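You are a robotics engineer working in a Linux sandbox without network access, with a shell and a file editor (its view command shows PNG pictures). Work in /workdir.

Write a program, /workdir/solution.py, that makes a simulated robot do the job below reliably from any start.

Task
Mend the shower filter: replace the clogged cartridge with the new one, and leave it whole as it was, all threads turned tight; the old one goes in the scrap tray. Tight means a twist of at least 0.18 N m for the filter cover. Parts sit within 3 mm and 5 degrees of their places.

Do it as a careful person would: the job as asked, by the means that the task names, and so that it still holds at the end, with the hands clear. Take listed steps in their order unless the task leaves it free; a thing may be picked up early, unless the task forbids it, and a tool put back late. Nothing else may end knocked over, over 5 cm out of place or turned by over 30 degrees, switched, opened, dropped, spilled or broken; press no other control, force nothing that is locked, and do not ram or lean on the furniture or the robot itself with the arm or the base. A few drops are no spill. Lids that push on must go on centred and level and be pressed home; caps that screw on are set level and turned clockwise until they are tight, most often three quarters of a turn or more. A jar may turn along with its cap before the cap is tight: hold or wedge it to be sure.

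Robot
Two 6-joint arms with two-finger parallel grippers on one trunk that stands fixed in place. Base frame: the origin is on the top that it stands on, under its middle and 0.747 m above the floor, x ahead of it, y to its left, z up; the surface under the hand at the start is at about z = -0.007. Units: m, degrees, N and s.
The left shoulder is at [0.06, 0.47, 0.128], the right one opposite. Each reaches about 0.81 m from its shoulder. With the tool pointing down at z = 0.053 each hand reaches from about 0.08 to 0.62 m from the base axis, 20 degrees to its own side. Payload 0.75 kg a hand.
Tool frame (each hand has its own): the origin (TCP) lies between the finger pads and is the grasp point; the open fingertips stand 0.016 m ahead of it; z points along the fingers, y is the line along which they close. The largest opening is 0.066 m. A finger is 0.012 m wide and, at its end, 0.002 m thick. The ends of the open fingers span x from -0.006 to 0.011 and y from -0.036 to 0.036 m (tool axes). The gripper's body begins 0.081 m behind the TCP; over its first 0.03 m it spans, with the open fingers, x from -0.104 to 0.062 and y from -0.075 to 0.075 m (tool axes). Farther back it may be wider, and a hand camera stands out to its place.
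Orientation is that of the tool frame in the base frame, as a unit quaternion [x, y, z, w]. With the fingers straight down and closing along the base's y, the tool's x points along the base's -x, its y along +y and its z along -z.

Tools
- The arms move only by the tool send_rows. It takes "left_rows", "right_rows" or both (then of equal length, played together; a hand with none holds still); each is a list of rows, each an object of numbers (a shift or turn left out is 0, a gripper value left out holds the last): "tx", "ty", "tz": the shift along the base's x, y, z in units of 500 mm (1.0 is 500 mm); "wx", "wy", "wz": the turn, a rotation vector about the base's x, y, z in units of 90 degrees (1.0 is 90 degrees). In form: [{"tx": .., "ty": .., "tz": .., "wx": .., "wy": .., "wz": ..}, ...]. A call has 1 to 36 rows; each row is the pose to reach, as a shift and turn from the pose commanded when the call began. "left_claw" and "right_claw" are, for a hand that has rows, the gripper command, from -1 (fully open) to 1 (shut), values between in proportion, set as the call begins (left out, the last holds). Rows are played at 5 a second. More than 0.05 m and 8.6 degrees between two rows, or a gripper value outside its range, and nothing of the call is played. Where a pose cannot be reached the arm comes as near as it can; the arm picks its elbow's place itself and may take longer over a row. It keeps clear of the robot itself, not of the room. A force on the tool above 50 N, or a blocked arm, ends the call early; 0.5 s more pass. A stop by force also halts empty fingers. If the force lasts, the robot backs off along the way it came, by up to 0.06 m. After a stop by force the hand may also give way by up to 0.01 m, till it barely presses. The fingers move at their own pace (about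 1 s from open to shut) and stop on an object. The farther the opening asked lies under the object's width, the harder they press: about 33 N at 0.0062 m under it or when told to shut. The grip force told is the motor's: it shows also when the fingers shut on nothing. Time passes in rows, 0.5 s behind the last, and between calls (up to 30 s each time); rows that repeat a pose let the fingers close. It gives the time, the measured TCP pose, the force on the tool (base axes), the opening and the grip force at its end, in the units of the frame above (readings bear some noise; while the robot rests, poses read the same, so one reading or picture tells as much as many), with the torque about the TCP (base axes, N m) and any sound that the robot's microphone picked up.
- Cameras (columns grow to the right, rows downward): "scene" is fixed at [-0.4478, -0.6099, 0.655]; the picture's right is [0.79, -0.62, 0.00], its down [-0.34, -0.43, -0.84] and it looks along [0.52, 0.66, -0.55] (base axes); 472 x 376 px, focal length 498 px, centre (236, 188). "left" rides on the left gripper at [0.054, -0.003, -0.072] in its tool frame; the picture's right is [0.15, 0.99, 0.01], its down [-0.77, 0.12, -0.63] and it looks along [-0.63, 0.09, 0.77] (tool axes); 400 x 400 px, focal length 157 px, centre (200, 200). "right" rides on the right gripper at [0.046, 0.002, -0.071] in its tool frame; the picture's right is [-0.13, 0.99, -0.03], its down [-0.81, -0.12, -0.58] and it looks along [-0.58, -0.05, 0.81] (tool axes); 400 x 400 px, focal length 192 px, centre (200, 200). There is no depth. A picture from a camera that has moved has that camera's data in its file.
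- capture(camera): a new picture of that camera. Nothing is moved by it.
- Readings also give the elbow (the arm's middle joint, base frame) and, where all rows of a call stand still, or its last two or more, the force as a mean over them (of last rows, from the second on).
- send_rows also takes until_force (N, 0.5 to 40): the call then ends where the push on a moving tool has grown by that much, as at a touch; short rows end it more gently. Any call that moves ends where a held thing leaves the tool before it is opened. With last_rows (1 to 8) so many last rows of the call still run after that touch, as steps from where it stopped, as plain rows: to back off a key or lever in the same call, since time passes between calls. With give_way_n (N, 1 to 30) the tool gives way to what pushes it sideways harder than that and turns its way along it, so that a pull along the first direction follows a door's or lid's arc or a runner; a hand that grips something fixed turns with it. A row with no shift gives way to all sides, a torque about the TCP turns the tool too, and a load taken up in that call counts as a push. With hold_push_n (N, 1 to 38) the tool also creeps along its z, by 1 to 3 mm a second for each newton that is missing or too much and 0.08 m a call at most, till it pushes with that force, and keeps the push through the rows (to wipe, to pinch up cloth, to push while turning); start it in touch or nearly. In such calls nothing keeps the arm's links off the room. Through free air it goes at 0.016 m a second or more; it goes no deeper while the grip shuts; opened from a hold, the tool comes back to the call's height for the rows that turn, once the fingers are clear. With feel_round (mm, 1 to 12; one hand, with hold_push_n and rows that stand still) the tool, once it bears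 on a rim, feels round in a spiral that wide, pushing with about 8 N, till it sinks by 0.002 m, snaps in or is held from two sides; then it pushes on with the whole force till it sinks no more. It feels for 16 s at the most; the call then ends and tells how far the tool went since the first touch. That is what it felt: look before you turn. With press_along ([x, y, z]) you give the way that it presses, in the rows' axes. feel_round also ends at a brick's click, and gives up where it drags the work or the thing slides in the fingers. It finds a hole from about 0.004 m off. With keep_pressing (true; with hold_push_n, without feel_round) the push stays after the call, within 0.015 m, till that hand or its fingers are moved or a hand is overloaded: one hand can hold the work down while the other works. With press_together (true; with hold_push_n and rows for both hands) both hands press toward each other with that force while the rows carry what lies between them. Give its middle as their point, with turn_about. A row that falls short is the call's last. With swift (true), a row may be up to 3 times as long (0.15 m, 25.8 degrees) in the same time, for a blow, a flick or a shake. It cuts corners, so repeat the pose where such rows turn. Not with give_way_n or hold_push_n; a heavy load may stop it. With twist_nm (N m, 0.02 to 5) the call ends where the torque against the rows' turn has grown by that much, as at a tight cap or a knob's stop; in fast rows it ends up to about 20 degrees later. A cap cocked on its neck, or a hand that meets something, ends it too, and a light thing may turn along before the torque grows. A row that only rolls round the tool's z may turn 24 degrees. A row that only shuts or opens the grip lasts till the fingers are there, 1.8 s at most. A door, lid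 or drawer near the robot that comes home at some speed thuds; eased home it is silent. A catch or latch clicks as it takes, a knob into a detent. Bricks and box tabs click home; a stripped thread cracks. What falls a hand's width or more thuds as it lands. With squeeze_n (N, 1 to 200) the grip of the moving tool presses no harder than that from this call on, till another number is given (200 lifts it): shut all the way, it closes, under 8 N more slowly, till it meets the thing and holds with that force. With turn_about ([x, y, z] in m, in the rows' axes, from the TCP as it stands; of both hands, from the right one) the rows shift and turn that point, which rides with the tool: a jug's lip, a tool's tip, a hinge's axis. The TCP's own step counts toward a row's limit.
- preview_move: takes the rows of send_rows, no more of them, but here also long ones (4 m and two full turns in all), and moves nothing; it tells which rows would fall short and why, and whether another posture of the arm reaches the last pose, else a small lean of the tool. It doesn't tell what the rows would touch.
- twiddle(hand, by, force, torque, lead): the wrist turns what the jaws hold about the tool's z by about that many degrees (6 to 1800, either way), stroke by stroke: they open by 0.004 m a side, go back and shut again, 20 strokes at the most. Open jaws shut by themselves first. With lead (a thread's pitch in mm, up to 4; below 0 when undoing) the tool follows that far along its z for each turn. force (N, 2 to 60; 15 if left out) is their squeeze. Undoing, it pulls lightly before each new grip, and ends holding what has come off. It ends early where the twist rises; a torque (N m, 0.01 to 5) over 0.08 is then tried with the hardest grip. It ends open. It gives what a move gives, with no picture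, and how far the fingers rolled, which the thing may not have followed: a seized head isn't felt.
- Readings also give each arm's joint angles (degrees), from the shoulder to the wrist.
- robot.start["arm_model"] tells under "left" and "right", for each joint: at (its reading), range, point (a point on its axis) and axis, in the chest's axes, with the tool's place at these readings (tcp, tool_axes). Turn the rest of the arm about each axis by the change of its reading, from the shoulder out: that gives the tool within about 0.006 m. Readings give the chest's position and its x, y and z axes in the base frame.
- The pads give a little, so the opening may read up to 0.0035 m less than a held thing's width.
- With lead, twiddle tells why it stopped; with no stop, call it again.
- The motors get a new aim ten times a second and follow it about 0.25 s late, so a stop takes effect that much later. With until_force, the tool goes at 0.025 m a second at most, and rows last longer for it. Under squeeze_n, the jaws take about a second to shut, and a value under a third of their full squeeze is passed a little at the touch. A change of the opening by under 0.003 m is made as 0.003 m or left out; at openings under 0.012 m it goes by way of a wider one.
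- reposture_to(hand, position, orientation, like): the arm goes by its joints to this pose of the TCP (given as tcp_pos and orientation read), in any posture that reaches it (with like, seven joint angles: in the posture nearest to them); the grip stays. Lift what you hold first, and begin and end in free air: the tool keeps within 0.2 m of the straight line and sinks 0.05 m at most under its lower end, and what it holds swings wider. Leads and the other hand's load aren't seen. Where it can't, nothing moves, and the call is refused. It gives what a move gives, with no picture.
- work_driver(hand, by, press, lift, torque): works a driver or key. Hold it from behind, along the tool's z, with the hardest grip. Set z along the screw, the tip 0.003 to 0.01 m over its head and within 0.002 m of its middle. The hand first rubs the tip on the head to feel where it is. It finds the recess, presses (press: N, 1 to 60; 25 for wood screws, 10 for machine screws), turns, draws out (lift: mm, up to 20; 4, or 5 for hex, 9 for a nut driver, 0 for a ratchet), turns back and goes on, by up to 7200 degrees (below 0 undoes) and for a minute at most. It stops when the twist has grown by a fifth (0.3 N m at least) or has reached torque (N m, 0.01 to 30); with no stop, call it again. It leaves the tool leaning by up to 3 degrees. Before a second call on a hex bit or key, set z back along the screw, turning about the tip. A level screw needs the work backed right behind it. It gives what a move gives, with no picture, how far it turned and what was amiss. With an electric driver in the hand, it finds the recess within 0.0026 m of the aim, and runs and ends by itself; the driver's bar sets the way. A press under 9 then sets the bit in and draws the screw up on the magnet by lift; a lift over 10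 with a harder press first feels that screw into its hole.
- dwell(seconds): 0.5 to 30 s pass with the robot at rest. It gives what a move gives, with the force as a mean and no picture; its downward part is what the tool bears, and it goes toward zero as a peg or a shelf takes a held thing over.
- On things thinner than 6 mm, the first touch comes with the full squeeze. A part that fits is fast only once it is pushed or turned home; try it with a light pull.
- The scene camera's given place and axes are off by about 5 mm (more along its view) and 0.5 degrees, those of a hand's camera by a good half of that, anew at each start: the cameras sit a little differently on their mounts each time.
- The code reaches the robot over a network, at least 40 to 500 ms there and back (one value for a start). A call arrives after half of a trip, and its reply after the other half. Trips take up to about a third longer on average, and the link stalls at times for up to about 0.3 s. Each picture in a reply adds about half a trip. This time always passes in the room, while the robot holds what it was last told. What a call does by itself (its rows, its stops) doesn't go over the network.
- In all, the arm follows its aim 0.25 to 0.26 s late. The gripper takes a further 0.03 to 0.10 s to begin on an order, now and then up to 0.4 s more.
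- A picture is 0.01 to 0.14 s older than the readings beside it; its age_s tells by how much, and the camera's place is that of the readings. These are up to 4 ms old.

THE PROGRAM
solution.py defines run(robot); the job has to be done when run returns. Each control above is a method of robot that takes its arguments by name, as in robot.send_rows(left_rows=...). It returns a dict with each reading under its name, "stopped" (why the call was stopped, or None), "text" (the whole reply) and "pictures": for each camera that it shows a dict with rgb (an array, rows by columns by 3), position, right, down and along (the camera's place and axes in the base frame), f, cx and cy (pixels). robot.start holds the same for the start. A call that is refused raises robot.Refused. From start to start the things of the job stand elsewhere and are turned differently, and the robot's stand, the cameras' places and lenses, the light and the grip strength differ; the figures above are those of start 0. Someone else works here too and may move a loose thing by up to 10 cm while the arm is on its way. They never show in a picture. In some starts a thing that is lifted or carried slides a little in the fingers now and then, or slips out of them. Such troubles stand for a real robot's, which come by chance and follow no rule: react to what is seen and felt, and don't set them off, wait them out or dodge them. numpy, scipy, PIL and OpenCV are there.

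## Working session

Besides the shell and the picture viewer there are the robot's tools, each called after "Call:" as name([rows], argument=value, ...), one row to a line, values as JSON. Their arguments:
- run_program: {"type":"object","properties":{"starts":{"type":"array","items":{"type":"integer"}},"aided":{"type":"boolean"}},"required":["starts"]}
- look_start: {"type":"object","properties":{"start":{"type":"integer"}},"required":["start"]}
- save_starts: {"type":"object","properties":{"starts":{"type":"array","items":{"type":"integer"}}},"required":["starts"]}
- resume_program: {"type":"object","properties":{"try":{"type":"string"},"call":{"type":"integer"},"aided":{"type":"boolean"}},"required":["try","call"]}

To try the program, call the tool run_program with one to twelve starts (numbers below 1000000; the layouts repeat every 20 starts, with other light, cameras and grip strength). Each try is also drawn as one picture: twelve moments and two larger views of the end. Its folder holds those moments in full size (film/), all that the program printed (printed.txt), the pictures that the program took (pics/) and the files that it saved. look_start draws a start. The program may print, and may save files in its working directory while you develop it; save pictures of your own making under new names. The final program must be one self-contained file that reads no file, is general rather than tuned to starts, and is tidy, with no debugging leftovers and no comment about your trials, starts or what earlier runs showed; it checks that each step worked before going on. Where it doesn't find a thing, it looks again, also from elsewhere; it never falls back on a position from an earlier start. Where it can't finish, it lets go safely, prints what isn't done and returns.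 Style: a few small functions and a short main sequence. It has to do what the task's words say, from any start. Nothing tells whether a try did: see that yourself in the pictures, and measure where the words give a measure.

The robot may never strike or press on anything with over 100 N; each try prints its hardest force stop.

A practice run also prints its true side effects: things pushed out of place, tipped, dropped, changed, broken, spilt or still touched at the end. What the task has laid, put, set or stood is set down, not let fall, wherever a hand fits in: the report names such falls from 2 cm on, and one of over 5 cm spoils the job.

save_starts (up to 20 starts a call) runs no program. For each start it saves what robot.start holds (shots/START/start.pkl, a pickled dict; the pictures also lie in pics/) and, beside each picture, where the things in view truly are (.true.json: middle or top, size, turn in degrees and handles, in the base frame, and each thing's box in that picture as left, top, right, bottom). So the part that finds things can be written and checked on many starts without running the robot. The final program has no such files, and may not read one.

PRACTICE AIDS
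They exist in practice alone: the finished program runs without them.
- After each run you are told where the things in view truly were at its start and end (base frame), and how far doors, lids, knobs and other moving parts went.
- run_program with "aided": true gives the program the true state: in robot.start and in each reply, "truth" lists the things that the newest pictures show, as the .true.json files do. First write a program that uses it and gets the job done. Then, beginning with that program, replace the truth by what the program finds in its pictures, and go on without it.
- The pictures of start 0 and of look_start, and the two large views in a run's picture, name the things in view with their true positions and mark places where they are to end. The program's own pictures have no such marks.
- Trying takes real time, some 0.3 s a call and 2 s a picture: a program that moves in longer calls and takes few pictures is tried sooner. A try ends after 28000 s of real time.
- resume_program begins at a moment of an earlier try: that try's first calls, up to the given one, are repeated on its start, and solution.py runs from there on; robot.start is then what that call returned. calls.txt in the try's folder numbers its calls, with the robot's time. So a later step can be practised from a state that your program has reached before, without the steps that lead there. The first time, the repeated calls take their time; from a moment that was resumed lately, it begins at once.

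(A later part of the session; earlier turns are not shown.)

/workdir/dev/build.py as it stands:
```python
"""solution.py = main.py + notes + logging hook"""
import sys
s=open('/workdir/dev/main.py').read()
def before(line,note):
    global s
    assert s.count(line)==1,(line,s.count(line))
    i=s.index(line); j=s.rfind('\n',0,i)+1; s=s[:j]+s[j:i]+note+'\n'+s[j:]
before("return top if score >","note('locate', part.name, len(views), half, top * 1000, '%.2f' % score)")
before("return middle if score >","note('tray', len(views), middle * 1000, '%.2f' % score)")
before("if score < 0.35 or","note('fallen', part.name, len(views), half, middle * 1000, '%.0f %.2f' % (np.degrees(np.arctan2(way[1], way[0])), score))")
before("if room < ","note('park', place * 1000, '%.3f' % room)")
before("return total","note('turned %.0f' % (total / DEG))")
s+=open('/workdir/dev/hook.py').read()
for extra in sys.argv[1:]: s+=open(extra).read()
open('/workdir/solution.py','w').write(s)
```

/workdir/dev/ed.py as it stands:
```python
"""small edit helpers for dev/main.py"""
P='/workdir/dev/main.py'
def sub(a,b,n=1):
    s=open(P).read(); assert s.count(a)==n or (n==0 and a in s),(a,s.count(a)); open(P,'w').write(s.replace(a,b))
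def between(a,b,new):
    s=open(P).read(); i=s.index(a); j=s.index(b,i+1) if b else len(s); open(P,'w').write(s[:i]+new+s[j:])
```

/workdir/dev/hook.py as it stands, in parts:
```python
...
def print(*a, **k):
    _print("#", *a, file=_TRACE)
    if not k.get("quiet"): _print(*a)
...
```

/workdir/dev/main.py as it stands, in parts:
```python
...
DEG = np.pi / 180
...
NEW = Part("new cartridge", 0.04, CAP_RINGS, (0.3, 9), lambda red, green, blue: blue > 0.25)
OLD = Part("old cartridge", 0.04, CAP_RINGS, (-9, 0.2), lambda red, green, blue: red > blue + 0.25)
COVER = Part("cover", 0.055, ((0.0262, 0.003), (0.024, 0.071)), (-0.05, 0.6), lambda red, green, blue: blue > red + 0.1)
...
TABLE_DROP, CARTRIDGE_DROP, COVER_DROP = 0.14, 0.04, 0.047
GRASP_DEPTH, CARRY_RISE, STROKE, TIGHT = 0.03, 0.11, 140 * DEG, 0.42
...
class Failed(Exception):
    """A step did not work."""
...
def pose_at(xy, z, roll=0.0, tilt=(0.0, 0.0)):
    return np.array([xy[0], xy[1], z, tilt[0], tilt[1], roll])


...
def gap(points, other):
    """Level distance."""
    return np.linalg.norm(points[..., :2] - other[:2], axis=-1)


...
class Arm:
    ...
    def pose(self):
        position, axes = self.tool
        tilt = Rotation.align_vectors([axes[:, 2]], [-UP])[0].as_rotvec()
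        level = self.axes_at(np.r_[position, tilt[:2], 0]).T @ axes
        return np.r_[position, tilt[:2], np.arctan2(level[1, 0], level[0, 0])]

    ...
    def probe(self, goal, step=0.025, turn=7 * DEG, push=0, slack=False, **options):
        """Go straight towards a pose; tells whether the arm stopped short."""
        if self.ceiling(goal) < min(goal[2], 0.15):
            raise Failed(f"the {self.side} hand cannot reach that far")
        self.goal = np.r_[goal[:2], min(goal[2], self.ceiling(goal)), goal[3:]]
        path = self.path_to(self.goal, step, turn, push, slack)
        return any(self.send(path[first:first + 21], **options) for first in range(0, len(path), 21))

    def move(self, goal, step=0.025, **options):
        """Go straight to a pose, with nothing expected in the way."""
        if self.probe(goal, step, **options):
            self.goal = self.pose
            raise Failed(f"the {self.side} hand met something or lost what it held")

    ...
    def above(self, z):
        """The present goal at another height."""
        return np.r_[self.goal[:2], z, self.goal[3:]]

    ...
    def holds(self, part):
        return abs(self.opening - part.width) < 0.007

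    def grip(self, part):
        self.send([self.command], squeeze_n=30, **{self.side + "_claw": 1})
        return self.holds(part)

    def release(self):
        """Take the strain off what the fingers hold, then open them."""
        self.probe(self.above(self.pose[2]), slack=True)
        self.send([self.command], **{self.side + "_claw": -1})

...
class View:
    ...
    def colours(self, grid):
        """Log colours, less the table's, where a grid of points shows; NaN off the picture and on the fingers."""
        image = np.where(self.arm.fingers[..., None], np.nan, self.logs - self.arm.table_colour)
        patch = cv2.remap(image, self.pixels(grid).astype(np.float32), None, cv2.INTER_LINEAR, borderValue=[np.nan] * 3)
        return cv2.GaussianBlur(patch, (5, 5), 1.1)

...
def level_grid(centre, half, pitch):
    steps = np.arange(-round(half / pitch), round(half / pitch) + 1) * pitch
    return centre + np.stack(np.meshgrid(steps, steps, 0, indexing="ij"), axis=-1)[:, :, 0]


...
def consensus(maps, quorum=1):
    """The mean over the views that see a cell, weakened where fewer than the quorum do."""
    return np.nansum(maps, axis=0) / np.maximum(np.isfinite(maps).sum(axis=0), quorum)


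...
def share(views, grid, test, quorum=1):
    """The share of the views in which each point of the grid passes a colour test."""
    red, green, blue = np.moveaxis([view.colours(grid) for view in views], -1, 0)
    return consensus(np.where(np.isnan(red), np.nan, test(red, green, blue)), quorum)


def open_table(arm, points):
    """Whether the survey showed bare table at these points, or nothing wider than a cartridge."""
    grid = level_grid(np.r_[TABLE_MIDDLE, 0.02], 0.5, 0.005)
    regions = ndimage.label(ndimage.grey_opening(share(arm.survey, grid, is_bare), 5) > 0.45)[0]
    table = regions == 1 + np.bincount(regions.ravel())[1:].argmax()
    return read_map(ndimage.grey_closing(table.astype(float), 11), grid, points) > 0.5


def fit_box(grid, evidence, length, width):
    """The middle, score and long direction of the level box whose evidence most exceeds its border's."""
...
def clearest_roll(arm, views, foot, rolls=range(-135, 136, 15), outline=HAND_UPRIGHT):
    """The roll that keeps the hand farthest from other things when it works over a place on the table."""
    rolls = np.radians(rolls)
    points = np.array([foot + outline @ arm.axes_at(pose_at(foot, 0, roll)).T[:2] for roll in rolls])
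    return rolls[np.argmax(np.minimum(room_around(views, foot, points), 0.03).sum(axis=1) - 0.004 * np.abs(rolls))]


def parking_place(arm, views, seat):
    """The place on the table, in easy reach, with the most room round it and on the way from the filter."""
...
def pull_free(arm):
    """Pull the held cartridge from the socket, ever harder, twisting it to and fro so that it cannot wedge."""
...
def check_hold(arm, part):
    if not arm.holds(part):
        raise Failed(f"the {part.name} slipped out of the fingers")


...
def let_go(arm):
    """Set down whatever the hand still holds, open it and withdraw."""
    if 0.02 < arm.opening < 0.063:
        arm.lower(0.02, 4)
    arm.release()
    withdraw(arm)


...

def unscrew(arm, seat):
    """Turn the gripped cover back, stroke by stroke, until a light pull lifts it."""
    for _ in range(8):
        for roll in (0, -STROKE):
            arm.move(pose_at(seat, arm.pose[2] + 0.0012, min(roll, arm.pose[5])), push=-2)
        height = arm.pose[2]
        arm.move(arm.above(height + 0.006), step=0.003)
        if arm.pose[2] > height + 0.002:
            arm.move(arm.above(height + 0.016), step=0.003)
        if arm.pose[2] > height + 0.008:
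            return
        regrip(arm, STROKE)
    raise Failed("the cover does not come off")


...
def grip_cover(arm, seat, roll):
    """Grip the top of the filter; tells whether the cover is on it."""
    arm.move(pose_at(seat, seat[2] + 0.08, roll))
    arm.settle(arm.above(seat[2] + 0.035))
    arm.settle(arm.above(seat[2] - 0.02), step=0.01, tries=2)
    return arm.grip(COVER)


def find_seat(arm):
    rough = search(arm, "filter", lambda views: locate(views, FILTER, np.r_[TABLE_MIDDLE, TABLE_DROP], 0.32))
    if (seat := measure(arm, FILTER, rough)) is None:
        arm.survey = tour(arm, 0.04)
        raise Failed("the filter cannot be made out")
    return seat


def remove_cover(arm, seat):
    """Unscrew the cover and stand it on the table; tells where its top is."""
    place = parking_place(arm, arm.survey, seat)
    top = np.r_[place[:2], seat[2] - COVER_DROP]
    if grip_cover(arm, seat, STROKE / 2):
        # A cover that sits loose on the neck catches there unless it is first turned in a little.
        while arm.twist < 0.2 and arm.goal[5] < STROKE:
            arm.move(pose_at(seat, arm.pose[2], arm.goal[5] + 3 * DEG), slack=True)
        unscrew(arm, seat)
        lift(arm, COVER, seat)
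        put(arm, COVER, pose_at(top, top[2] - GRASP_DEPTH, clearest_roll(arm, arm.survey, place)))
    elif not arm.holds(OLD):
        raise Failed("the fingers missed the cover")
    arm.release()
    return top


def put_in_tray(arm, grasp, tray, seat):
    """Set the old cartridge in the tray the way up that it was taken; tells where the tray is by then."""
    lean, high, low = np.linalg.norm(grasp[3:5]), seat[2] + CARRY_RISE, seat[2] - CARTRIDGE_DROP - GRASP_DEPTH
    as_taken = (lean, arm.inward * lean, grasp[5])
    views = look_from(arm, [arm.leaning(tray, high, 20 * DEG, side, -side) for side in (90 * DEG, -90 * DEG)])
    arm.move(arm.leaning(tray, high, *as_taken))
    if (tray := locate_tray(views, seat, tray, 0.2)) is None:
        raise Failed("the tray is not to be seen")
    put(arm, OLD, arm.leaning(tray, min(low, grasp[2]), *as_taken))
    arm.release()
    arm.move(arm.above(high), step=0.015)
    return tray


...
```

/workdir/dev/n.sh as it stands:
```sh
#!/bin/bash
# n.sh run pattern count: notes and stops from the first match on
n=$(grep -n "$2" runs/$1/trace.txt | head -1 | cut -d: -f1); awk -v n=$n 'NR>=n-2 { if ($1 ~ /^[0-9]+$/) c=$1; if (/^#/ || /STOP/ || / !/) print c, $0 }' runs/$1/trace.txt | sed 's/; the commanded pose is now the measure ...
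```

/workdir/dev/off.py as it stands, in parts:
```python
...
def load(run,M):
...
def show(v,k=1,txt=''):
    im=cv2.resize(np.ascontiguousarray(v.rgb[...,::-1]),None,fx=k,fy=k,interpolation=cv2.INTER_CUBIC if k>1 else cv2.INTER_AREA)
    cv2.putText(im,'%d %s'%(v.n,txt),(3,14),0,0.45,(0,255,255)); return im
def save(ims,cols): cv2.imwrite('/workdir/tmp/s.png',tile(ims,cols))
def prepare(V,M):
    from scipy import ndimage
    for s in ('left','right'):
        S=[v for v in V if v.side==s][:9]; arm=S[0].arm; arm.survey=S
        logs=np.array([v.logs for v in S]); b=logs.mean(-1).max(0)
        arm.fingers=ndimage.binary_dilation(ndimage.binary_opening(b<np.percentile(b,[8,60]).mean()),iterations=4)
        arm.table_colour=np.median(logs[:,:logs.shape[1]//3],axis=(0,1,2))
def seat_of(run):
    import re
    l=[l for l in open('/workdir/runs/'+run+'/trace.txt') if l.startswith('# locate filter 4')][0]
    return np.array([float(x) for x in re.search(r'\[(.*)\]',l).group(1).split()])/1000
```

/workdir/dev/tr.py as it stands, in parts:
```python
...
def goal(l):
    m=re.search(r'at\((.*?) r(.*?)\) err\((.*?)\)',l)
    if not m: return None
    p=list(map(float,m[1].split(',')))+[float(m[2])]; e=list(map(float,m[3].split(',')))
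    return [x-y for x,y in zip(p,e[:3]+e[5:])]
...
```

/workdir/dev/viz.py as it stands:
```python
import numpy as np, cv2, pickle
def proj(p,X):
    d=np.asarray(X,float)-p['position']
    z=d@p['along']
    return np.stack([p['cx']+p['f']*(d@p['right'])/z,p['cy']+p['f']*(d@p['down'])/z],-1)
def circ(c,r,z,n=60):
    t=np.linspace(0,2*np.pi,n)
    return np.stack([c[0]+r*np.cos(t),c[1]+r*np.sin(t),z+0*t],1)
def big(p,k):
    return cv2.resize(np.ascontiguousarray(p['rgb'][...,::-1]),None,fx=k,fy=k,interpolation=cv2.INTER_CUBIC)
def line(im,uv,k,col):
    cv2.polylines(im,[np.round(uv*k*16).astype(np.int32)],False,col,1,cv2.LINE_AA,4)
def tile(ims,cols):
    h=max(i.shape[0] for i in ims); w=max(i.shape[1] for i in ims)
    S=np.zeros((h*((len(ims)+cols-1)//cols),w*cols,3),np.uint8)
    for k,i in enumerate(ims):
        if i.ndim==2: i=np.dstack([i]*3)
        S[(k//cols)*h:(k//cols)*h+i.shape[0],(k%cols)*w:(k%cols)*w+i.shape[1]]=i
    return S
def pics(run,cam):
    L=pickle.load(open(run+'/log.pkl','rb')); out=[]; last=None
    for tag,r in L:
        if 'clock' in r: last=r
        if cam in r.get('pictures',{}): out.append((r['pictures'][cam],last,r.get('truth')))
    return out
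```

```bash
cd /workdir && python3 - <<'E'
import sys; sys.path.insert(0,'dev')
from ed import *
between("def remove_cover","def put_in_tray",'''def remove_cover(arm, seat):
    """Unscrew the cover and stand it on the table; tells where its top is."""
    place = parking_place(arm, arm.survey, seat)
    top = np.r_[place[:2], seat[2] - COVER_DROP]
    if grip_cover(arm, seat, STROKE):
        take_off(arm, seat)
        put(arm, COVER, pose_at(top, top[2] - GRASP_DEPTH, clearest_roll(arm, arm.survey, place)))
    elif not arm.holds(OLD):
        raise Failed("the fingers missed the cover")
    arm.release()
    return top


''')
sub('''def find_seat(arm):''','''def take_off(arm, seat):
    """Unscrew and lift the gripped cover. If it drops back, it catches on the neck until it is turned in a little."""
    unscrew(arm, seat)
    try:
        lift(arm, COVER, seat)
    except Failed:
        let_go(arm)
        if grip_cover(arm, seat, 0):
            arm.probe(pose_at(seat, arm.pose[2], 90 * DEG), turn=4 * DEG, twist_nm=0.2)
        raise


def find_seat(arm):''')
sub('''        unscrew(arm, seat)
        lift(arm, COVER, seat)
        put(arm, COVER, pose_at(cover''','''        take_off(arm, seat)
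        put(arm, COVER, pose_at(cover''')
E
cat > dev/drop.py <<'E'


# ---------------- development: let a part fall on purpose, chosen by the start's camera pose ----------------
_put, _lift, _lifts = put, lift, [0]
def _plan(arm):
    rng = np.random.default_rng(int(abs(arm.robot.start["pictures"]["scene"]["position"][0]) * 1e5) + SALT)
    return rng, rng.choice(DROPS) == _lifts[0], rng.uniform() < IN_LIFT
def _drop(arm, part, goal, rng, k, tilt):
    goal[3:5] += rng.choice([-1, 1], 2) * tilt
    arm.move(goal, step=0.01)
    print("DROP", part.name, _lifts[0], k)
    _lifts[0] = 99
    arm.release(); arm.grip(part)
    if arm.holds(part): arm.release()
    check_hold(arm, part)
def lift(arm, part, seat):
    _lifts[0] += 1
    rng, now, in_lift = _plan(arm)
    if not (now and in_lift):
        return _lift(arm, part, seat)
    at_seat = gap(arm.pose, seat) < 0.04
    if part is not COVER and at_seat: pull_free(arm)
    k = rng.uniform(0.4, 1); goal = arm.above(arm.pose[2] + k * (seat[2] + CARRY_RISE - arm.pose[2]))
    arm.move(goal, step=0.006)
    _drop(arm, part, goal, rng, "lift %.1f" % k, 0.01 if at_seat else 0.1)
def put(arm, part, pose, force=4):
    rng, now, in_lift = _plan(arm)
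    if not now:
        return _put(arm, part, pose, force)
    k = rng.uniform(0.1, 0.9)
    _drop(arm, part, arm.goal + k * (pose - arm.goal) * [1, 1, 0, 1, 1, 1], rng, "carry %.1f" % k, 0.05)
DROPS, SALT, IN_LIFT = [1, 2, 3, 4], 0, 0.7
E
python3 dev/build.py dev/drop.py
```

```text
(no output)
```

Call:
run_program(starts=[71,72,73,74,75,76,77,78,79,80,81,82], aided=true)

```text
start 71: the program ran to its end; ended at 819 s after 482 calls; force stops 0; side effects: none; picture: runs/035_start71/film.png
truly, at the start (base frame, m): new cartridge middle [0.159, -0.178, 0.043], turned -171.0 degrees; filter cover middle [0.303, -0.099, 0.09], turned 93.0 degrees; clogged cartridge middle [0.303, -0.099, 0.081], turned -94.0 degrees; scrap top [0.391, 0.162, 0.0], turned -103.0 degrees; scrap tray middle [0.391, 0.162, 0.011], turned -103.0 degrees; leaflet middle [0.619, -0.147, 0.134], turned -99.0 degrees; cross handle middle [0.369, -0.518, 0.005], turned -59.0 degrees
truly, at the end (base frame, m): new cartridge middle [0.303, -0.099, 0.081], turned -15.0 degrees; filter cover middle [0.303, -0.099, 0.089], turned -32.0 degrees; clogged cartridge middle [0.395, 0.163, 0.047], turned -44.0 degrees; scrap top [0.391, 0.162, 0.0], turned -103.0 degrees; cross handle middle [0.369, -0.518, 0.005], turned -59.0 degrees; scrap tray middle [0.391, 0.162, 0.011], turned -103.0 degrees
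DROP new cartridge 3 lift 0.6
Trying again: the new cartridge slipped out of the fingers.
Done: the new cartridge is in, the cover is tight and the old cartridge is in the tray.

start 72: the program ran to its end; ended at 933 s after 485 calls; force stops 0; side effects: none; picture: runs/035_start72/film.png
truly, at the start (base frame, m): new cartridge middle [0.166, -0.185, 0.042], turned -25.0 degrees; filter cover middle [0.177, -0.056, 0.093], turned -23.0 degrees; clogged cartridge middle [0.177, -0.056, 0.083], turned -87.0 degrees; scrap top [0.236, 0.236, -0.004], turned -90.0 degrees; leaflet middle [0.393, -0.132, 0.114], turned -78.0 degrees; scrap tray middle [0.236, 0.236, 0.008], turned -90.0 degrees; cross handle middle [0.379, -0.459, 0.0], turned -53.0 degrees
truly, at the end (base frame, m): new cartridge middle [0.177, -0.056, 0.083], turned -36.0 degrees; filter cover middle [0.177, -0.056, 0.092], turned 142.0 degrees; clogged cartridge middle [0.238, 0.235, 0.047], turned -57.0 degrees; scrap top [0.236, 0.236, -0.004], turned -90.0 degrees; scrap tray middle [0.236, 0.236, 0.008], turned -90.0 degrees; cross handle middle [0.379, -0.459, 0.0], turned -53.0 degrees; leaflet middle [0.393, -0.132, 0.114], turned -78.0 degrees
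DROP cover 4 lift 0.4
Trying again: the cover slipped out of the fingers.
Done: the new cartridge is in, the cover is tight and the old cartridge is in the tray.

start 73: the program ran to its end; ended at 660 s after 369 calls; force stops 0; side effects: none; picture: runs/035_start73/film.png
truly, at the start (base frame, m): new cartridge middle [0.174, -0.028, 0.048], turned -15.0 degrees; filter cover middle [0.108, -0.077, 0.098], turned -84.0 degrees; clogged cartridge middle [0.108, -0.077, 0.089], turned -84.0 degrees; scrap top [0.127, 0.216, 0.001], turned -86.0 degrees; leaflet middle [0.394, -0.118, 0.138], turned -87.0 degrees; scrap tray middle [0.127, 0.216, 0.012], turned -86.0 degrees; cross handle middle [0.338, -0.508, 0.006], turned -19.0 degrees
truly, at the end (base frame, m): new cartridge middle [0.108, -0.077, 0.089], turned -52.0 degrees; filter cover middle [0.108, -0.077, 0.098], turned -9.0 degrees; clogged cartridge middle [0.133, 0.178, 0.052], turned -66.0 degrees; scrap top [0.127, 0.216, 0.001], turned -86.0 degrees; cross handle middle [0.338, -0.508, 0.006], turned -19.0 degrees; scrap tray middle [0.127, 0.216, 0.012], turned -86.0 degrees; leaflet middle [0.394, -0.118, 0.138], turned -87.0 degrees; tape measure middle [0.483, -0.559, 0.031], turned -142.0 degrees
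DROP old cartridge 2 lift 0.6
Trying again: the old cartridge slipped out of the fingers.
Done: the new cartridge is in, the cover is tight and the old cartridge is in the tray.

start 74: the program ran to its end; ended at 1023 s after 552 calls; force stops 1, the hardest at 50 N; side effects: none; picture: runs/035_start74/film.png
truly, at the start (base frame, m): new cartridge middle [0.323, -0.209, 0.039], turned -47.0 degrees; filter cover middle [0.175, -0.022, 0.084], turned -95.0 degrees; clogged cartridge middle [0.175, -0.022, 0.076], turned -95.0 degrees; scrap top [0.279, 0.247, -0.003], turned -90.0 degrees; leaflet middle [0.507, 0.084, 0.129], turned -94.0 degrees; scrap tray middle [0.279, 0.247, 0.01], turned -90.0 degrees; cross handle middle [0.284, -0.369, 0.002], turned -31.0 degrees
truly, at the end (base frame, m): new cartridge middle [0.176, -0.021, 0.077], turned -116.0 degrees; filter cover middle [0.175, -0.022, 0.084], turned -175.0 degrees; clogged cartridge middle [0.284, 0.246, 0.043], turned -63.0 degrees; scrap top [0.279, 0.247, -0.003], turned -90.0 degrees; cross handle middle [0.284, -0.369, 0.002], turned -31.0 degrees; scrap tray middle [0.279, 0.247, 0.01], turned -90.0 degrees; tape measure middle [0.468, -0.56, 0.024], turned -63.0 degrees
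DROP cover 4 carry 0.5
Trying again: the cover slipped out of the fingers.
Done: the new cartridge is in, the cover is tight and the old cartridge is in the tray.

start 75: the program ran to its end; ended at 981 s after 541 calls; force stops 0; side effects: bm handle0 was pushed out of place; picture: runs/035_start75/film.png
truly, at the start (base frame, m): new cartridge middle [0.103, -0.263, 0.04], turned 28.0 degrees; filter cover middle [0.162, -0.04, 0.088], turned -87.0 degrees; clogged cartridge middle [0.162, -0.04, 0.079], turned -87.0 degrees; scrap top [0.195, 0.272, -0.005], turned -103.0 degrees; leaflet middle [0.471, 0.086, 0.125], turned -79.0 degrees; cross handle middle [0.275, -0.433, 0.0], turned 16.0 degrees; scrap tray middle [0.195, 0.272, 0.007], turned -103.0 degrees
truly, at the end (base frame, m): new cartridge middle [0.162, -0.041, 0.079], turned -169.0 degrees; filter cover middle [0.162, -0.04, 0.088], turned 34.0 degrees; clogged cartridge middle [0.196, 0.274, 0.044], turned -64.0 degrees; scrap top [0.195, 0.272, -0.005], turned -103.0 degrees; cross handle middle [0.28, -0.438, 0.0], turned -20.0 degrees; scrap tray middle [0.195, 0.272, 0.007], turned -103.0 degrees; leaflet middle [0.471, 0.086, 0.125], turned -79.0 degrees
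DROP new cartridge 3 carry 0.2
Trying again: the new cartridge slipped out of the fingers.
Done: the new cartridge is in, the cover is tight and the old cartridge is in the tray.

start 76: the program ran to its end; ended at 435 s after 232 calls; force stops 0; side effects: sf spent was dropped, not set down; picture: runs/035_start76/film.png
truly, at the start (base frame, m): new cartridge middle [0.288, -0.201, 0.044], turned -17.0 degrees; filter cover middle [0.176, -0.211, 0.09], turned -14.0 degrees; clogged cartridge middle [0.176, -0.211, 0.081], turned -102.0 degrees; scrap top [0.312, 0.051, 0.001], turned -87.0 degrees; leaflet middle [0.461, -0.343, 0.137], turned -94.0 degrees; cross handle middle [0.27, -0.645, 0.006], turned 6.0 degrees
truly, at the end (base frame, m): new cartridge middle [0.288, -0.201, 0.044], turned -17.0 degrees; filter cover middle [0.294, -0.346, 0.041], turned 47.0 degrees; clogged cartridge middle [0.255, -0.312, 0.016], turned 125.0 degrees; scrap top [0.312, 0.051, 0.001], turned -87.0 degrees; leaflet middle [0.461, -0.343, 0.137], turned -94.0 degrees; cross handle middle [0.27, -0.645, 0.006], turned 6.0 degrees
DROP old cartridge 2 lift 0.8
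Trying again: the old cartridge slipped out of the fingers.
Trying again: the left hand cannot reach that far.
Not done: old cartridge into the tray, new cartridge in, cover on and tight (the left hand cannot reach that far).

start 77: the program ran to its end; ended at 707 s after 359 calls; force stops 0; side effects: none; picture: runs/035_start77/film.png
truly, at the start (base frame, m): new cartridge middle [0.267, -0.168, 0.042], turned 5.0 degrees; filter cover middle [0.151, -0.135, 0.092], turned -78.0 degrees; clogged cartridge middle [0.151, -0.135, 0.083], turned -78.0 degrees; scrap top [0.13, 0.18, -0.005], turned -71.0 degrees; leaflet middle [0.435, -0.19, 0.123], turned -81.0 degrees; cross handle middle [0.411, -0.493, 0.0], turned -4.0 degrees; scrap tray middle [0.13, 0.18, 0.007], turned -71.0 degrees
truly, at the end (base frame, m): new cartridge middle [0.151, -0.135, 0.083], turned -113.0 degrees; filter cover middle [0.151, -0.135, 0.092], turned -161.0 degrees; clogged cartridge middle [0.132, 0.174, 0.046], turned -46.0 degrees; scrap top [0.13, 0.18, -0.005], turned -71.0 degrees; leaflet middle [0.435, -0.19, 0.123], turned -81.0 degrees; scrap tray middle [0.13, 0.18, 0.007], turned -71.0 degrees; cross handle middle [0.411, -0.493, 0.0], turned -4.0 degrees
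DROP cover 1 lift 0.7
Trying again: the cover slipped out of the fingers.
Done: the new cartridge is in, the cover is tight and the old cartridge is in the tray.

start 78: the program ran to its end; ended at 1163 s after 716 calls; force stops 0; side effects: none; picture: runs/035_start78/film.png
truly, at the start (base frame, m): new cartridge middle [0.061, -0.287, 0.046], turned -92.0 degrees; filter cover middle [0.095, -0.117, 0.094], turned 25.0 degrees; clogged cartridge middle [0.095, -0.117, 0.085], turned -88.0 degrees; scrap top [0.156, 0.173, 0.001], turned -90.0 degrees; cross handle middle [0.287, -0.499, 0.006], turned -22.0 degrees; leaflet middle [0.327, -0.193, 0.136], turned -101.0 degrees; tape measure middle [0.488, -0.615, 0.029], turned -99.0 degrees
truly, at the end (base frame, m): new cartridge middle [0.094, -0.117, 0.085], turned 143.0 degrees; filter cover middle [0.168, -0.18, 0.024], turned -5.0 degrees; clogged cartridge middle [0.156, 0.173, 0.05], turned -53.0 degrees; scrap top [0.156, 0.173, 0.001], turned -90.0 degrees; leaflet middle [0.327, -0.193, 0.136], turned -101.0 degrees; cross handle middle [0.287, -0.499, 0.006], turned -22.0 degrees; scrap tray middle [0.156, 0.173, 0.012], turned -90.0 degrees
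DROP cover 4 lift 1.0
Trying again: the cover slipped out of the fingers.
Trying again: the cover could not be found and gripped.
Not done: cover on and tight (the cover could not be found and gripped).

start 79: the program ran to its end; ended at 1936 s after 1068 calls; force stops 0; side effects: none; picture: runs/035_start79/film.png
truly, at the start (base frame, m): new cartridge middle [-0.001, -0.187, 0.04], turned -84.0 degrees; filter cover middle [0.112, -0.117, 0.085], turned -90.0 degrees; clogged cartridge middle [0.112, -0.117, 0.077], turned -90.0 degrees; scrap top [0.176, 0.17, -0.002], turned -84.0 degrees; leaflet middle [0.316, -0.243, 0.134], turned -90.0 degrees; cross handle middle [0.296, -0.519, 0.003], turned 11.0 degrees; tape measure middle [0.514, -0.678, 0.028], turned -118.0 degrees
truly, at the end (base frame, m): new cartridge middle [0.112, -0.118, 0.077], turned 123.0 degrees; filter cover middle [0.012, -0.269, 0.02], turned -2.0 degrees; clogged cartridge middle [0.178, 0.167, 0.044], turned -54.0 degrees; scrap top [0.176, 0.17, -0.002], turned -84.0 degrees; leaflet middle [0.316, -0.243, 0.134], turned -90.0 degrees; cross handle middle [0.296, -0.519, 0.003], turned 11.0 degrees; scrap tray middle [0.176, 0.17, 0.01], turned -84.0 degrees
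DROP cover 1 lift 0.7
Trying again: the cover slipped out of the fingers.
Trying again: the cover could not be found and gripped.
Trying again: the cover could not be found and gripped.
Not done: cover on and tight (the cover could not be found and gripped).

start 80: the program ran to its end; ended at 732 s after 456 calls; force stops 0; side effects: none; picture: runs/035_start80/film.png
truly, at the start (base frame, m): new cartridge middle [0.019, -0.307, 0.046], turned 38.0 degrees; filter cover middle [0.1, -0.052, 0.1], turned 127.0 degrees; clogged cartridge middle [0.1, -0.052, 0.089], turned -91.0 degrees; scrap top [0.148, 0.252, -0.003], turned -92.0 degrees; leaflet middle [0.391, 0.072, 0.121], turned -109.0 degrees; scrap tray middle [0.148, 0.252, 0.01], turned -92.0 degrees; cross handle middle [0.193, -0.467, 0.002], turned -17.0 degrees; tape measure middle [0.489, -0.614, 0.029], turned -130.0 degrees
truly, at the end (base frame, m): new cartridge middle [0.1, -0.053, 0.089], turned -42.0 degrees; filter cover middle [0.1, -0.052, 0.098], turned 24.0 degrees; clogged cartridge middle [0.15, 0.25, 0.05], turned -69.0 degrees; cross handle middle [0.193, -0.467, 0.002], turned -17.0 degrees; scrap tray middle [0.148, 0.251, 0.01], turned -92.0 degrees; leaflet middle [0.391, 0.072, 0.121], turned -109.0 degrees
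DROP cover 1 carry 0.2
Trying again: the cover slipped out of the fingers.
Done: the new cartridge is in, the cover is tight and the old cartridge is in the tray.

start 81: the program ran to its end; ended at 638 s after 374 calls; force stops 0; side effects: none; picture: runs/035_start81/film.png
truly, at the start (base frame, m): new cartridge middle [0.169, -0.316, 0.052], turned -59.0 degrees; filter cover middle [0.149, -0.089, 0.106], turned 10.0 degrees; clogged cartridge middle [0.149, -0.089, 0.096], turned -92.0 degrees; scrap top [0.227, 0.209, 0.002], turned -86.0 degrees; leaflet middle [0.432, -0.1, 0.136], turned -95.0 degrees; cross handle middle [0.29, -0.434, 0.008], turned -19.0 degrees; scrap tray middle [0.227, 0.209, 0.014], turned -86.0 degrees
truly, at the end (base frame, m): new cartridge middle [0.242, -0.34, 0.02], turned -132.0 degrees; filter cover middle [0.019, -0.219, 0.049], turned 91.0 degrees; clogged cartridge middle [0.227, 0.205, 0.056], turned -54.0 degrees; scrap top [0.227, 0.209, 0.002], turned -86.0 degrees; cross handle middle [0.29, -0.434, 0.008], turned -19.0 degrees; scrap tray middle [0.227, 0.209, 0.014], turned -86.0 degrees; leaflet middle [0.432, -0.1, 0.136], turned -95.0 degrees
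DROP new cartridge 3 carry 0.2
Trying again: the new cartridge slipped out of the fingers.
Trying again: the new cartridge could not be found and gripped.
Not done: new cartridge in, cover on and tight (the new cartridge could not be found and gripped).

start 82: the program ran to its end; ended at 503 s after 271 calls; force stops 1, the hardest at 64 N; side effects: none; picture: runs/035_start82/film.png
truly, at the start (base frame, m): new cartridge middle [0.114, -0.236, 0.051], turned -32.0 degrees; filter cover middle [0.187, -0.073, 0.101], turned 29.0 degrees; clogged cartridge middle [0.187, -0.073, 0.092], turned -77.0 degrees; scrap top [0.167, 0.228, 0.004], turned -65.0 degrees; leaflet middle [0.486, -0.126, 0.124], turned -83.0 degrees; cross handle middle [0.389, -0.41, 0.009], turned 47.0 degrees; scrap tray middle [0.167, 0.228, 0.016], turned -65.0 degrees
truly, at the end (base frame, m): new cartridge middle [0.13, -0.244, 0.051], turned -32.0 degrees; filter cover middle [0.299, -0.291, 0.047], turned 50.0 degrees; clogged cartridge middle [0.078, -0.203, 0.02], turned -63.0 degrees; scrap top [0.167, 0.228, 0.004], turned -65.0 degrees; scrap tray middle [0.167, 0.228, 0.016], turned -65.0 degrees; cross handle middle [0.389, -0.41, 0.009], turned 47.0 degrees; leaflet middle [0.486, -0.126, 0.124], turned -83.0 degrees
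DROP old cartridge 2 lift 0.8
Trying again: the old cartridge slipped out of the fingers.
Trying again: the left hand met something or lost what it held.
Not done: old cartridge into the tray, new cartridge in, cover on and tight (the left hand cannot reach that far).
```

```bash
cd /workdir && for r in 78 81 82; do echo == $r; dev/n.sh 035_start$r DROP 15 190; done; echo == 79;  dev/n.sh 035_start79 "locate cover 4" 14 190
```

```text
== 78
269 # DROP cover 4 lift 1.0
271 271 458s r attempt/refit_cover/pick/lift/release at(157.4,-246.0,236.8 r-15) F(-0,-1,-2) Mz-0.04 op65.3 cov(187,-187,27 y-16 t94) !heard: thud
282 # Trying again: the cover slipped out of the fingers.
298 # locate cover 4 0.08 [ 164. -217.5 102.3] 0.17
298 # fallen cover 4 0.06 [ 172. -185. 19.8] 80 0.73
321 # fallen cover 9 0.42 [ 170. -184. 19.8] 85 0.75
329 # locate cover 4 0.08 [ 168.5 -160. 112.3] 0.16
329 # fallen cover 4 0.06 [ 170. -184. 19.8] 85 0.78
362 # locate cover 9 0.4 [ 92.5 -100. 112.3] 0.32
380 # fallen cover 9 0.42 [ 170. -184. 19.8] 85 0.77
388 # locate cover 4 0.08 [ 109.5 -115. 105.3] 0.15
388 # fallen cover 4 0.06 [ 170. -184. 19.8] 85 0.77
422 # locate cover 9 0.4 [ 245. -285. 72.3] 0.26
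440 # fallen cover 9 0.42 [ 170. -184. 19.8] 85 0.76
448 # locate cover 4 0.08 [ 117.5 -115.5 110.3] 0.16
== 81
196 # DROP new 3 carry 0.2
198 198 348s r attempt/seat_new/put/release at(156.9,-266.1,256.6 r31) F(1,1,-0) Mz0.05 op65.8 new(242,-340,20 y-132 t90) !heard: thud
199 # Trying again: the new slipped out of the fingers.
204 # locate new 9 0.32 [ 162. -314. 107.7] 0.91
212 # locate new 4 0.08 [ 231. -366.5 90.7] 0.21
212 # fallen new 4 0.06 [ 226. -334. 27.7] 140 0.11
225 # locate new 4 0.08 [ 58.5 -166.5 127.7] -0.00
225 # fallen new 4 0.06 [ 106.5 -192.5 27.7] 0 0.00
248 # fallen new 9 0.42 [ 230. -338. 27.7] 140 0.19
248 # locate new 9 0.4 [ 247.5 -360. 97.7] 0.15
266 # fallen new 9 0.42 [ 230. -334. 27.7] 140 0.13
266 # locate new 9 0.4 [ 255. -352.5 87.7] 0.17
284 # fallen new 9 0.42 [ 228. -334. 27.7] 140 0.21
284 # locate new 9 0.4 [ 252.5 -355. 87.7] 0.13
284 # Trying again: the new could not be found and gripped.
== 82
144 # DROP old 2 lift 0.8
146 146 273s l attempt/scrap_old/pick/lift/release at(203.3,-74.0,222.0 r0) F(2,-9,4) Mz0.03 op65.4 old(54,-181,20 y112 t90) !heard: thud
147 # Trying again: the old slipped out of the fingers.
152 # tray 9 [178.5 230. 19. ] 0.75
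160 # locate old 4 0.08 [ 132. -147. 140.] 0.30
179 # fallen old 9 0.42 [ 84. -204. 24.] 25 0.61
187 # locate old 4 0.08 [ 16.5 -259.5 108. ] 0.19
187 # fallen old 4 0.06 [ 86. -212. 24.] 20 0.83
210 210 391s l old/put_in_tray/look_from/settle/probe at(90.7,-190.1,108.4 r68) F(0,-12,2) Mz-0.02 op38.7 old(77,-201,88 y-62 t91) STOP stopped in row 3 (left hand): the force on the tool pa
210 # Trying again: the left hand met something or lost what it held.
230 # tray 9 [178.5 230. 19. ] 0.76
238 # locate old 4 0.08 [ 148.5 -142.5 160. ] 0.27
257 # fallen old 9 0.42 [ 96. -196. 24.] 30 0.67
265 # locate old 4 0.08 [ 20.5 -265. 108. ] 0.18
265 # fallen old 4 0.06 [ 96. -200. 24.] 30 0.88
== 79
311 # locate cover 4 0.08 [ 53. -277. 93.] 0.11
311 # fallen cover 4 0.06 [ 9.5 -268. 9.5] 90 0.87
342 342 r anchor moved [-0. -0.7 -0.8] !right hand out of reach, approached as far as the arm can: row 1 (row 1: the arm would meet the robot's body; short by 0.005 m and 1.0 degrees)
343 343 612s r /take/stand_up/take_fallen/lower/probe at(8.9,-280.3,62.5 r-166) F(-2,-0,-4) Mz0.06 op65.7 STOP None
370 # fallen cover 9 0.42 [ 8. -268. 9.5] 90 0.83
378 # locate cover 4 0.08 [ 8.5 -290.5 102. ] 0.17
378 # fallen cover 4 0.06 [ 10. -266. 9.5] 90 0.86
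405 405 r anchor moved [-0.1 -0.3 -0.3] !right hand out of reach, approached as far as the arm can: row 1 (row 1: the arm would meet the robot's body; short by 0.006 m and 1.0 degrees)
406 406 723s r /take/stand_up/take_fallen/lower/probe at(9.1,-278.2,62.5 r-166) F(-0,-2,-1) Mz0.03 op65.7 STOP None
415 # locate cover 9 0.4 [ 110. -110. 102.] 0.38
433 # fallen cover 9 0.42 [ 8. -268. 9.5] 90 0.81
441 # locate cover 4 0.08 [ 9. -290. 102.] 0.17
441 # fallen cover 4 0.06 [ 10. -266. 9.5] 90 0.86
468 468 r anchor moved [-0.1 -0.2 -0.1] !right hand out of reach, approached as far as the arm can: row 1 (row 1: the arm would meet the robot's body; short by 0.006 m and 1.0 degrees)
```

```bash
cd /workdir && awk '$1>=298 && $1<=304 || $1>=329 && $1<=333 || $1>=352 && $1<=362' runs/035_start78/trace.txt | grep -v look$ | cut -c1-200; cat > tmp/b.py <<'E'
import sys,time,itertools; sys.path.insert(0,'dev')
from off import *; import main as M
from main import *
ims=[]
for r,ns in (('035_start78',(323,327)),('035_start81',(206,210))):
    V=load(r,M); prepare(V,M); seat=seat_of(r)
    ims+=[show(v,0.75,r) for v in V if v.n in ns]
save(ims,4)
E
python3 tmp/b.py
```

```text
299 515s r /refit_cover/pick/let_go/release/probe at(158.0,-247.1,169.5 r110) err(-0.0,-0.1,0.0,-0.2,0.2,0.0) F(3,5,2) Mz0.03 op66.0
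300 516s r ttempt/refit_cover/pick/let_go/release at(158.0,-247.1,169.5 r110) err(-0.0,-0.1,0.0,-0.2,0.2,0.0) F(3,5,2) Mz0.03 op66.0
301 518s r refit_cover/pick/let_go/withdraw/probe at(158.3,-246.8,238.6 r110) err(0.3,0.2,-1.4,0.1,0.0,0.5) F(1,0,-4) Mz-0.02 op66.0
302 522s r refit_cover/pick/let_go/withdraw/probe at(155.6,-304.9,329.7 r-0) err(0.6,0.6,-0.3,-0.0,0.0,-0.2) F(1,0,-6) Mz0.03 op66.0
303 523s r refit_cover/pick/let_go/withdraw/probe at(230.4,-370.1,330.6 r1) err(-2.8,-0.1,0.6,0.1,0.0,0.6) F(-3,-2,-5) Mz-0.02 op66.0
304 524s r /sightings/tour/look_from/settle/probe at(230.9,-370.6,330.7 r-0) err(-2.3,-0.6,0.7,0.1,0.0,-0.1) F(-4,-2,-5) Mz0.00 op66.0
330 569s r e/stand_up/tour/look_from/settle/probe at(233.1,-369.1,329.2 r0) err(-0.1,0.9,-0.8,-0.0,0.0,0.4) F(1,-1,-5) Mz0.00 op66.0
332 572s r e/stand_up/tour/look_from/settle/probe at(295.8,-186.7,328.9 r-40) err(-2.0,-0.1,-1.1,-0.0,0.1,-0.1) F(-5,-7,-8) Mz-0.04 op66.0
352 597s r /take/stand_up/take_fallen/lower/probe at(172.1,-171.9,74.4 r-16) err(1.0,0.1,0.9,0.4,-0.2,-0.0) F(2,2,6) Mz-0.14 op65.7
353 598s r /take/stand_up/take_fallen/lower/probe at(172.4,-170.8,74.1 r-17) err(1.3,1.2,2.7,0.6,-0.2,-0.6) F(2,1,9) Mz-0.08 op65.7
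354 599s r /take/stand_up/take_fallen/lower/probe at(173.0,-170.3,73.1 r-17) err(1.9,1.7,2.0,0.8,-0.0,-0.8) F(2,1,13) Mz-0.14 op65.7 new(95,-116,85 y143 t0)
355 600s r /take/stand_up/take_fallen/lower/probe at(173.0,-170.5,72.8 r-17) err(1.9,1.5,2.7,0.8,0.1,-0.9) F(3,1,12) Mz-0.05 op65.7
356 600s r r/pick/take/stand_up/take_fallen/probe at(172.0,-172.7,82.8 r-16) err(0.9,-0.7,0.5,0.1,0.3,0.1) F(1,1,-6) Mz-0.05 op66.0
357 602s r er/pick/take/stand_up/take_fallen/grip at(171.4,-171.2,84.3 r-16) err(0.3,0.8,2.0,0.2,0.1,-0.2) F(1,1,-6) Mz0.07 op0.0
358 603s r /refit_cover/pick/let_go/release/probe at(171.4,-171.2,84.3 r-16) err(0.3,0.8,0.0,0.2,0.1,-0.2) F(1,2,-2) Mz0.00 op0.0
359 605s r ttempt/refit_cover/pick/let_go/release at(171.9,-171.4,84.3 r-16) err(0.8,0.6,0.0,0.2,0.1,-0.3) F(-0,3,-1) Mz-0.08 op66.0
360 608s r refit_cover/pick/let_go/withdraw/probe at(171.0,-172.4,241.4 r-16) err(0.0,-0.4,1.4,0.4,0.1,-0.3) F(1,1,-5) Mz0.05 op66.0
361 609s r refit_cover/pick/let_go/withdraw/probe at(155.6,-307.0,329.6 r-0) err(0.6,-1.5,-0.4,-0.4,-0.0,-0.5) F(3,4,5) Mz0.00 op66.0
362 611s r refit_cover/pick/let_go/withdraw/probe at(232.1,-370.2,330.3 r-0) err(-1.1,-0.2,0.3,0.1,-0.3,-0.1) F(-4,-2,-6) Mz0.00 op66.0
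```

View /workdir/tmp/s.png

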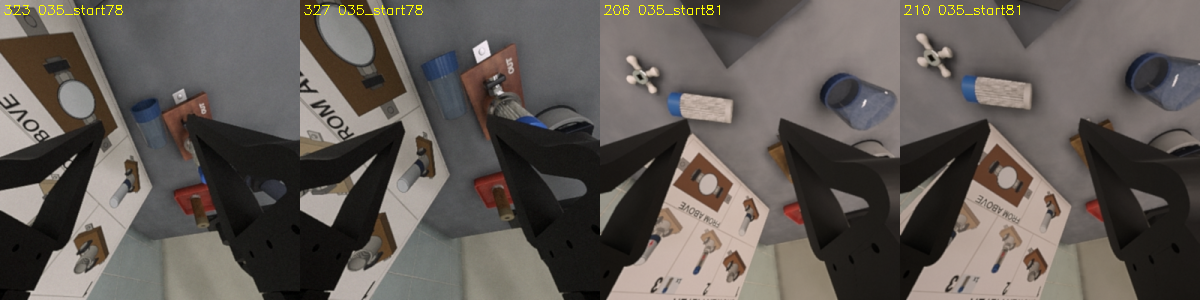

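```bash
cd /workdir && cat > tmp/b.py <<'E'
import sys,time,itertools; sys.path.insert(0,'dev')
from off import *; import main as M
from main import *
r='035_start81'; V=load(r,M); prepare(V,M); seat=seat_of(r)
T=[v for v in V if 228<v.n<=248]; arm=T[0].arm
grid=level_grid(np.r_[0.2,-0.25,seat[2]-TABLE_DROP+0.02],0.3,0.002)
g=lambda a:cv2.cvtColor((np.clip(a,0,1)*255).astype(np.uint8)[::-1,::-1],cv2.COLOR_GRAY2BGR)
col=consensus([v.colours(grid) for v in T])
save([np.ascontiguousarray((np.clip(np.exp(col)*0.45,0,1)*255).astype(np.uint8)[::-1,::-1,::-1]),g(share(T,grid,NEW.side,2)**3),g(open_table(arm,grid)),g(share(arm.survey,grid,is_bare))],4)
E
python3 tmp/b.py
```

```text
(no output)
```

View /workdir/tmp/s.png

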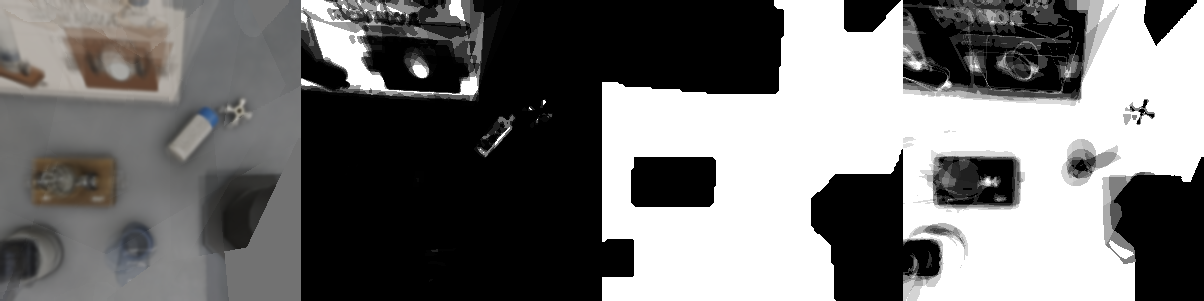

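```bash
cd /workdir && cat > tmp/b.py <<'E'
import sys,time,itertools; sys.path.insert(0,'dev')
from off import *; import main as M
from main import *
tests={'b.25':lambda r,g,b:b>.25,'m.25':lambda r,g,b:np.maximum(r,b)>.25,'m.2':lambda r,g,b:np.maximum(r,b)>.2,'m.15':lambda r,g,b:np.maximum(r,b)>.15}
false={k:[] for k in tests}
for r in sorted(glob.glob('runs/02[78]_*')+glob.glob('runs/035_*')):
    r=r[5:]; V=load(r,M); prepare(V,M); seat=seat_of(r)
    R=[v for v in V if v.side=='right']; arm=R[0].arm
    T=[v for v in R if 'tour' in v.who or 'sightings' in v.who]; T=[v for v in T if v.truth['new']['tilt']>80][:9]
    grid=level_grid(np.r_[0.2,-0.15,seat[2]-TABLE_DROP+0.02],0.4,0.003); op=open_table(arm,grid)
    out=[]
    for k,t in tests.items():
        m,s,w=fit_box(grid,share(T or R[:9],grid,t,2)**3*op,0.092,0.04)
        if T: out.append('%s %.2f/%.0f'%(k,s,1000*gap(m,np.array(T[-1].truth['new']['centre']))))
        else: false[k].append(s)
    if T: print(r,out)
for k in false: print(k,np.round(sorted(false[k])[-5:],2).tolist())
E
python3 tmp/b.py
```

```text
027_start23 ['b.25 0.63/1', 'm.25 0.85/1', 'm.2 0.89/1', 'm.15 0.90/1']
027_start36 ['b.25 0.16/2', 'm.25 0.38/3', 'm.2 0.50/5', 'm.15 0.58/1']
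027_start45 ['b.25 0.78/7', 'm.25 0.84/8', 'm.2 0.85/8', 'm.15 0.84/8']
028_start23 ['b.25 0.51/15', 'm.25 0.74/15', 'm.2 0.81/15', 'm.15 0.84/15']
028_start36 ['b.25 0.09/5', 'm.25 0.27/9', 'm.2 0.42/6', 'm.15 0.55/5']
035_start71 ['b.25 0.65/4', 'm.25 0.71/2', 'm.2 0.74/2', 'm.15 0.75/2']
035_start75 ['b.25 0.52/4', 'm.25 0.76/6', 'm.2 0.78/6', 'm.15 0.81/6']
035_start81 ['b.25 0.14/403', 'm.25 0.41/13', 'm.2 0.58/13', 'm.15 0.75/13']
b.25 [0.2, 0.23, 0.28, 0.65, 0.66]
m.25 [0.4, 0.4, 0.52, 0.64, 0.64]
m.2 [0.45, 0.48, 0.64, 0.66, 0.69]
m.15 [0.61, 0.64, 0.66, 0.76, 0.76]
```

```bash
cd /workdir && cat > tmp/b.py <<'E'
import sys,time,itertools; sys.path.insert(0,'dev')
from off import *; import main as M
from main import *
t=lambda r,g,b:np.maximum(r,b)>.18
g=lambda a:cv2.cvtColor((np.clip(a,0,1)*255).astype(np.uint8)[::-1,::-1],cv2.COLOR_GRAY2BGR)
ims=[]
for r in sorted(glob.glob('runs/027_*')+glob.glob('runs/035_*')):
    r=r[5:]; V=load(r,M); prepare(V,M); seat=seat_of(r)
    R=[v for v in V if v.side=='right'][:9]; arm=R[0].arm
    grid=level_grid(np.r_[0.2,-0.15,seat[2]-TABLE_DROP+0.02],0.4,0.003); op=open_table(arm,grid)
    m,s,w=fit_box(grid,share(R,grid,t,2)**3*op,0.092,0.04)
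    if s>.35:
        print(r,m*1000,'%.2f'%s)
        col=consensus([v.colours(grid) for v in R]); im=np.clip(np.exp(col)*0.45,0,1); im[~op]*=[1,.7,.7]; im[np.abs(gap(grid,m)-.05)<.002]=[0,1,0]
        ims.append(np.ascontiguousarray((im*255).astype(np.uint8)[::-1,::-1,::-1]))
save(ims[:5],5)
E
python3 tmp/b.py
```

```text
027_start20 [ 581. -399.   23.] 0.74
027_start21 [ 473.  -282.    26.7] 0.48
035_start73 [275.   60.   20.3] 0.45
035_start74 [-181. -231.    1.] 0.64
035_start75 [ -70.  -252.    11.3] 0.51
035_start76 [ 365.  -504.     7.7] 0.43
035_start80 [ 581.  -135.    25.7] 0.49
035_start82 [395.   0.  24.] 0.38
```

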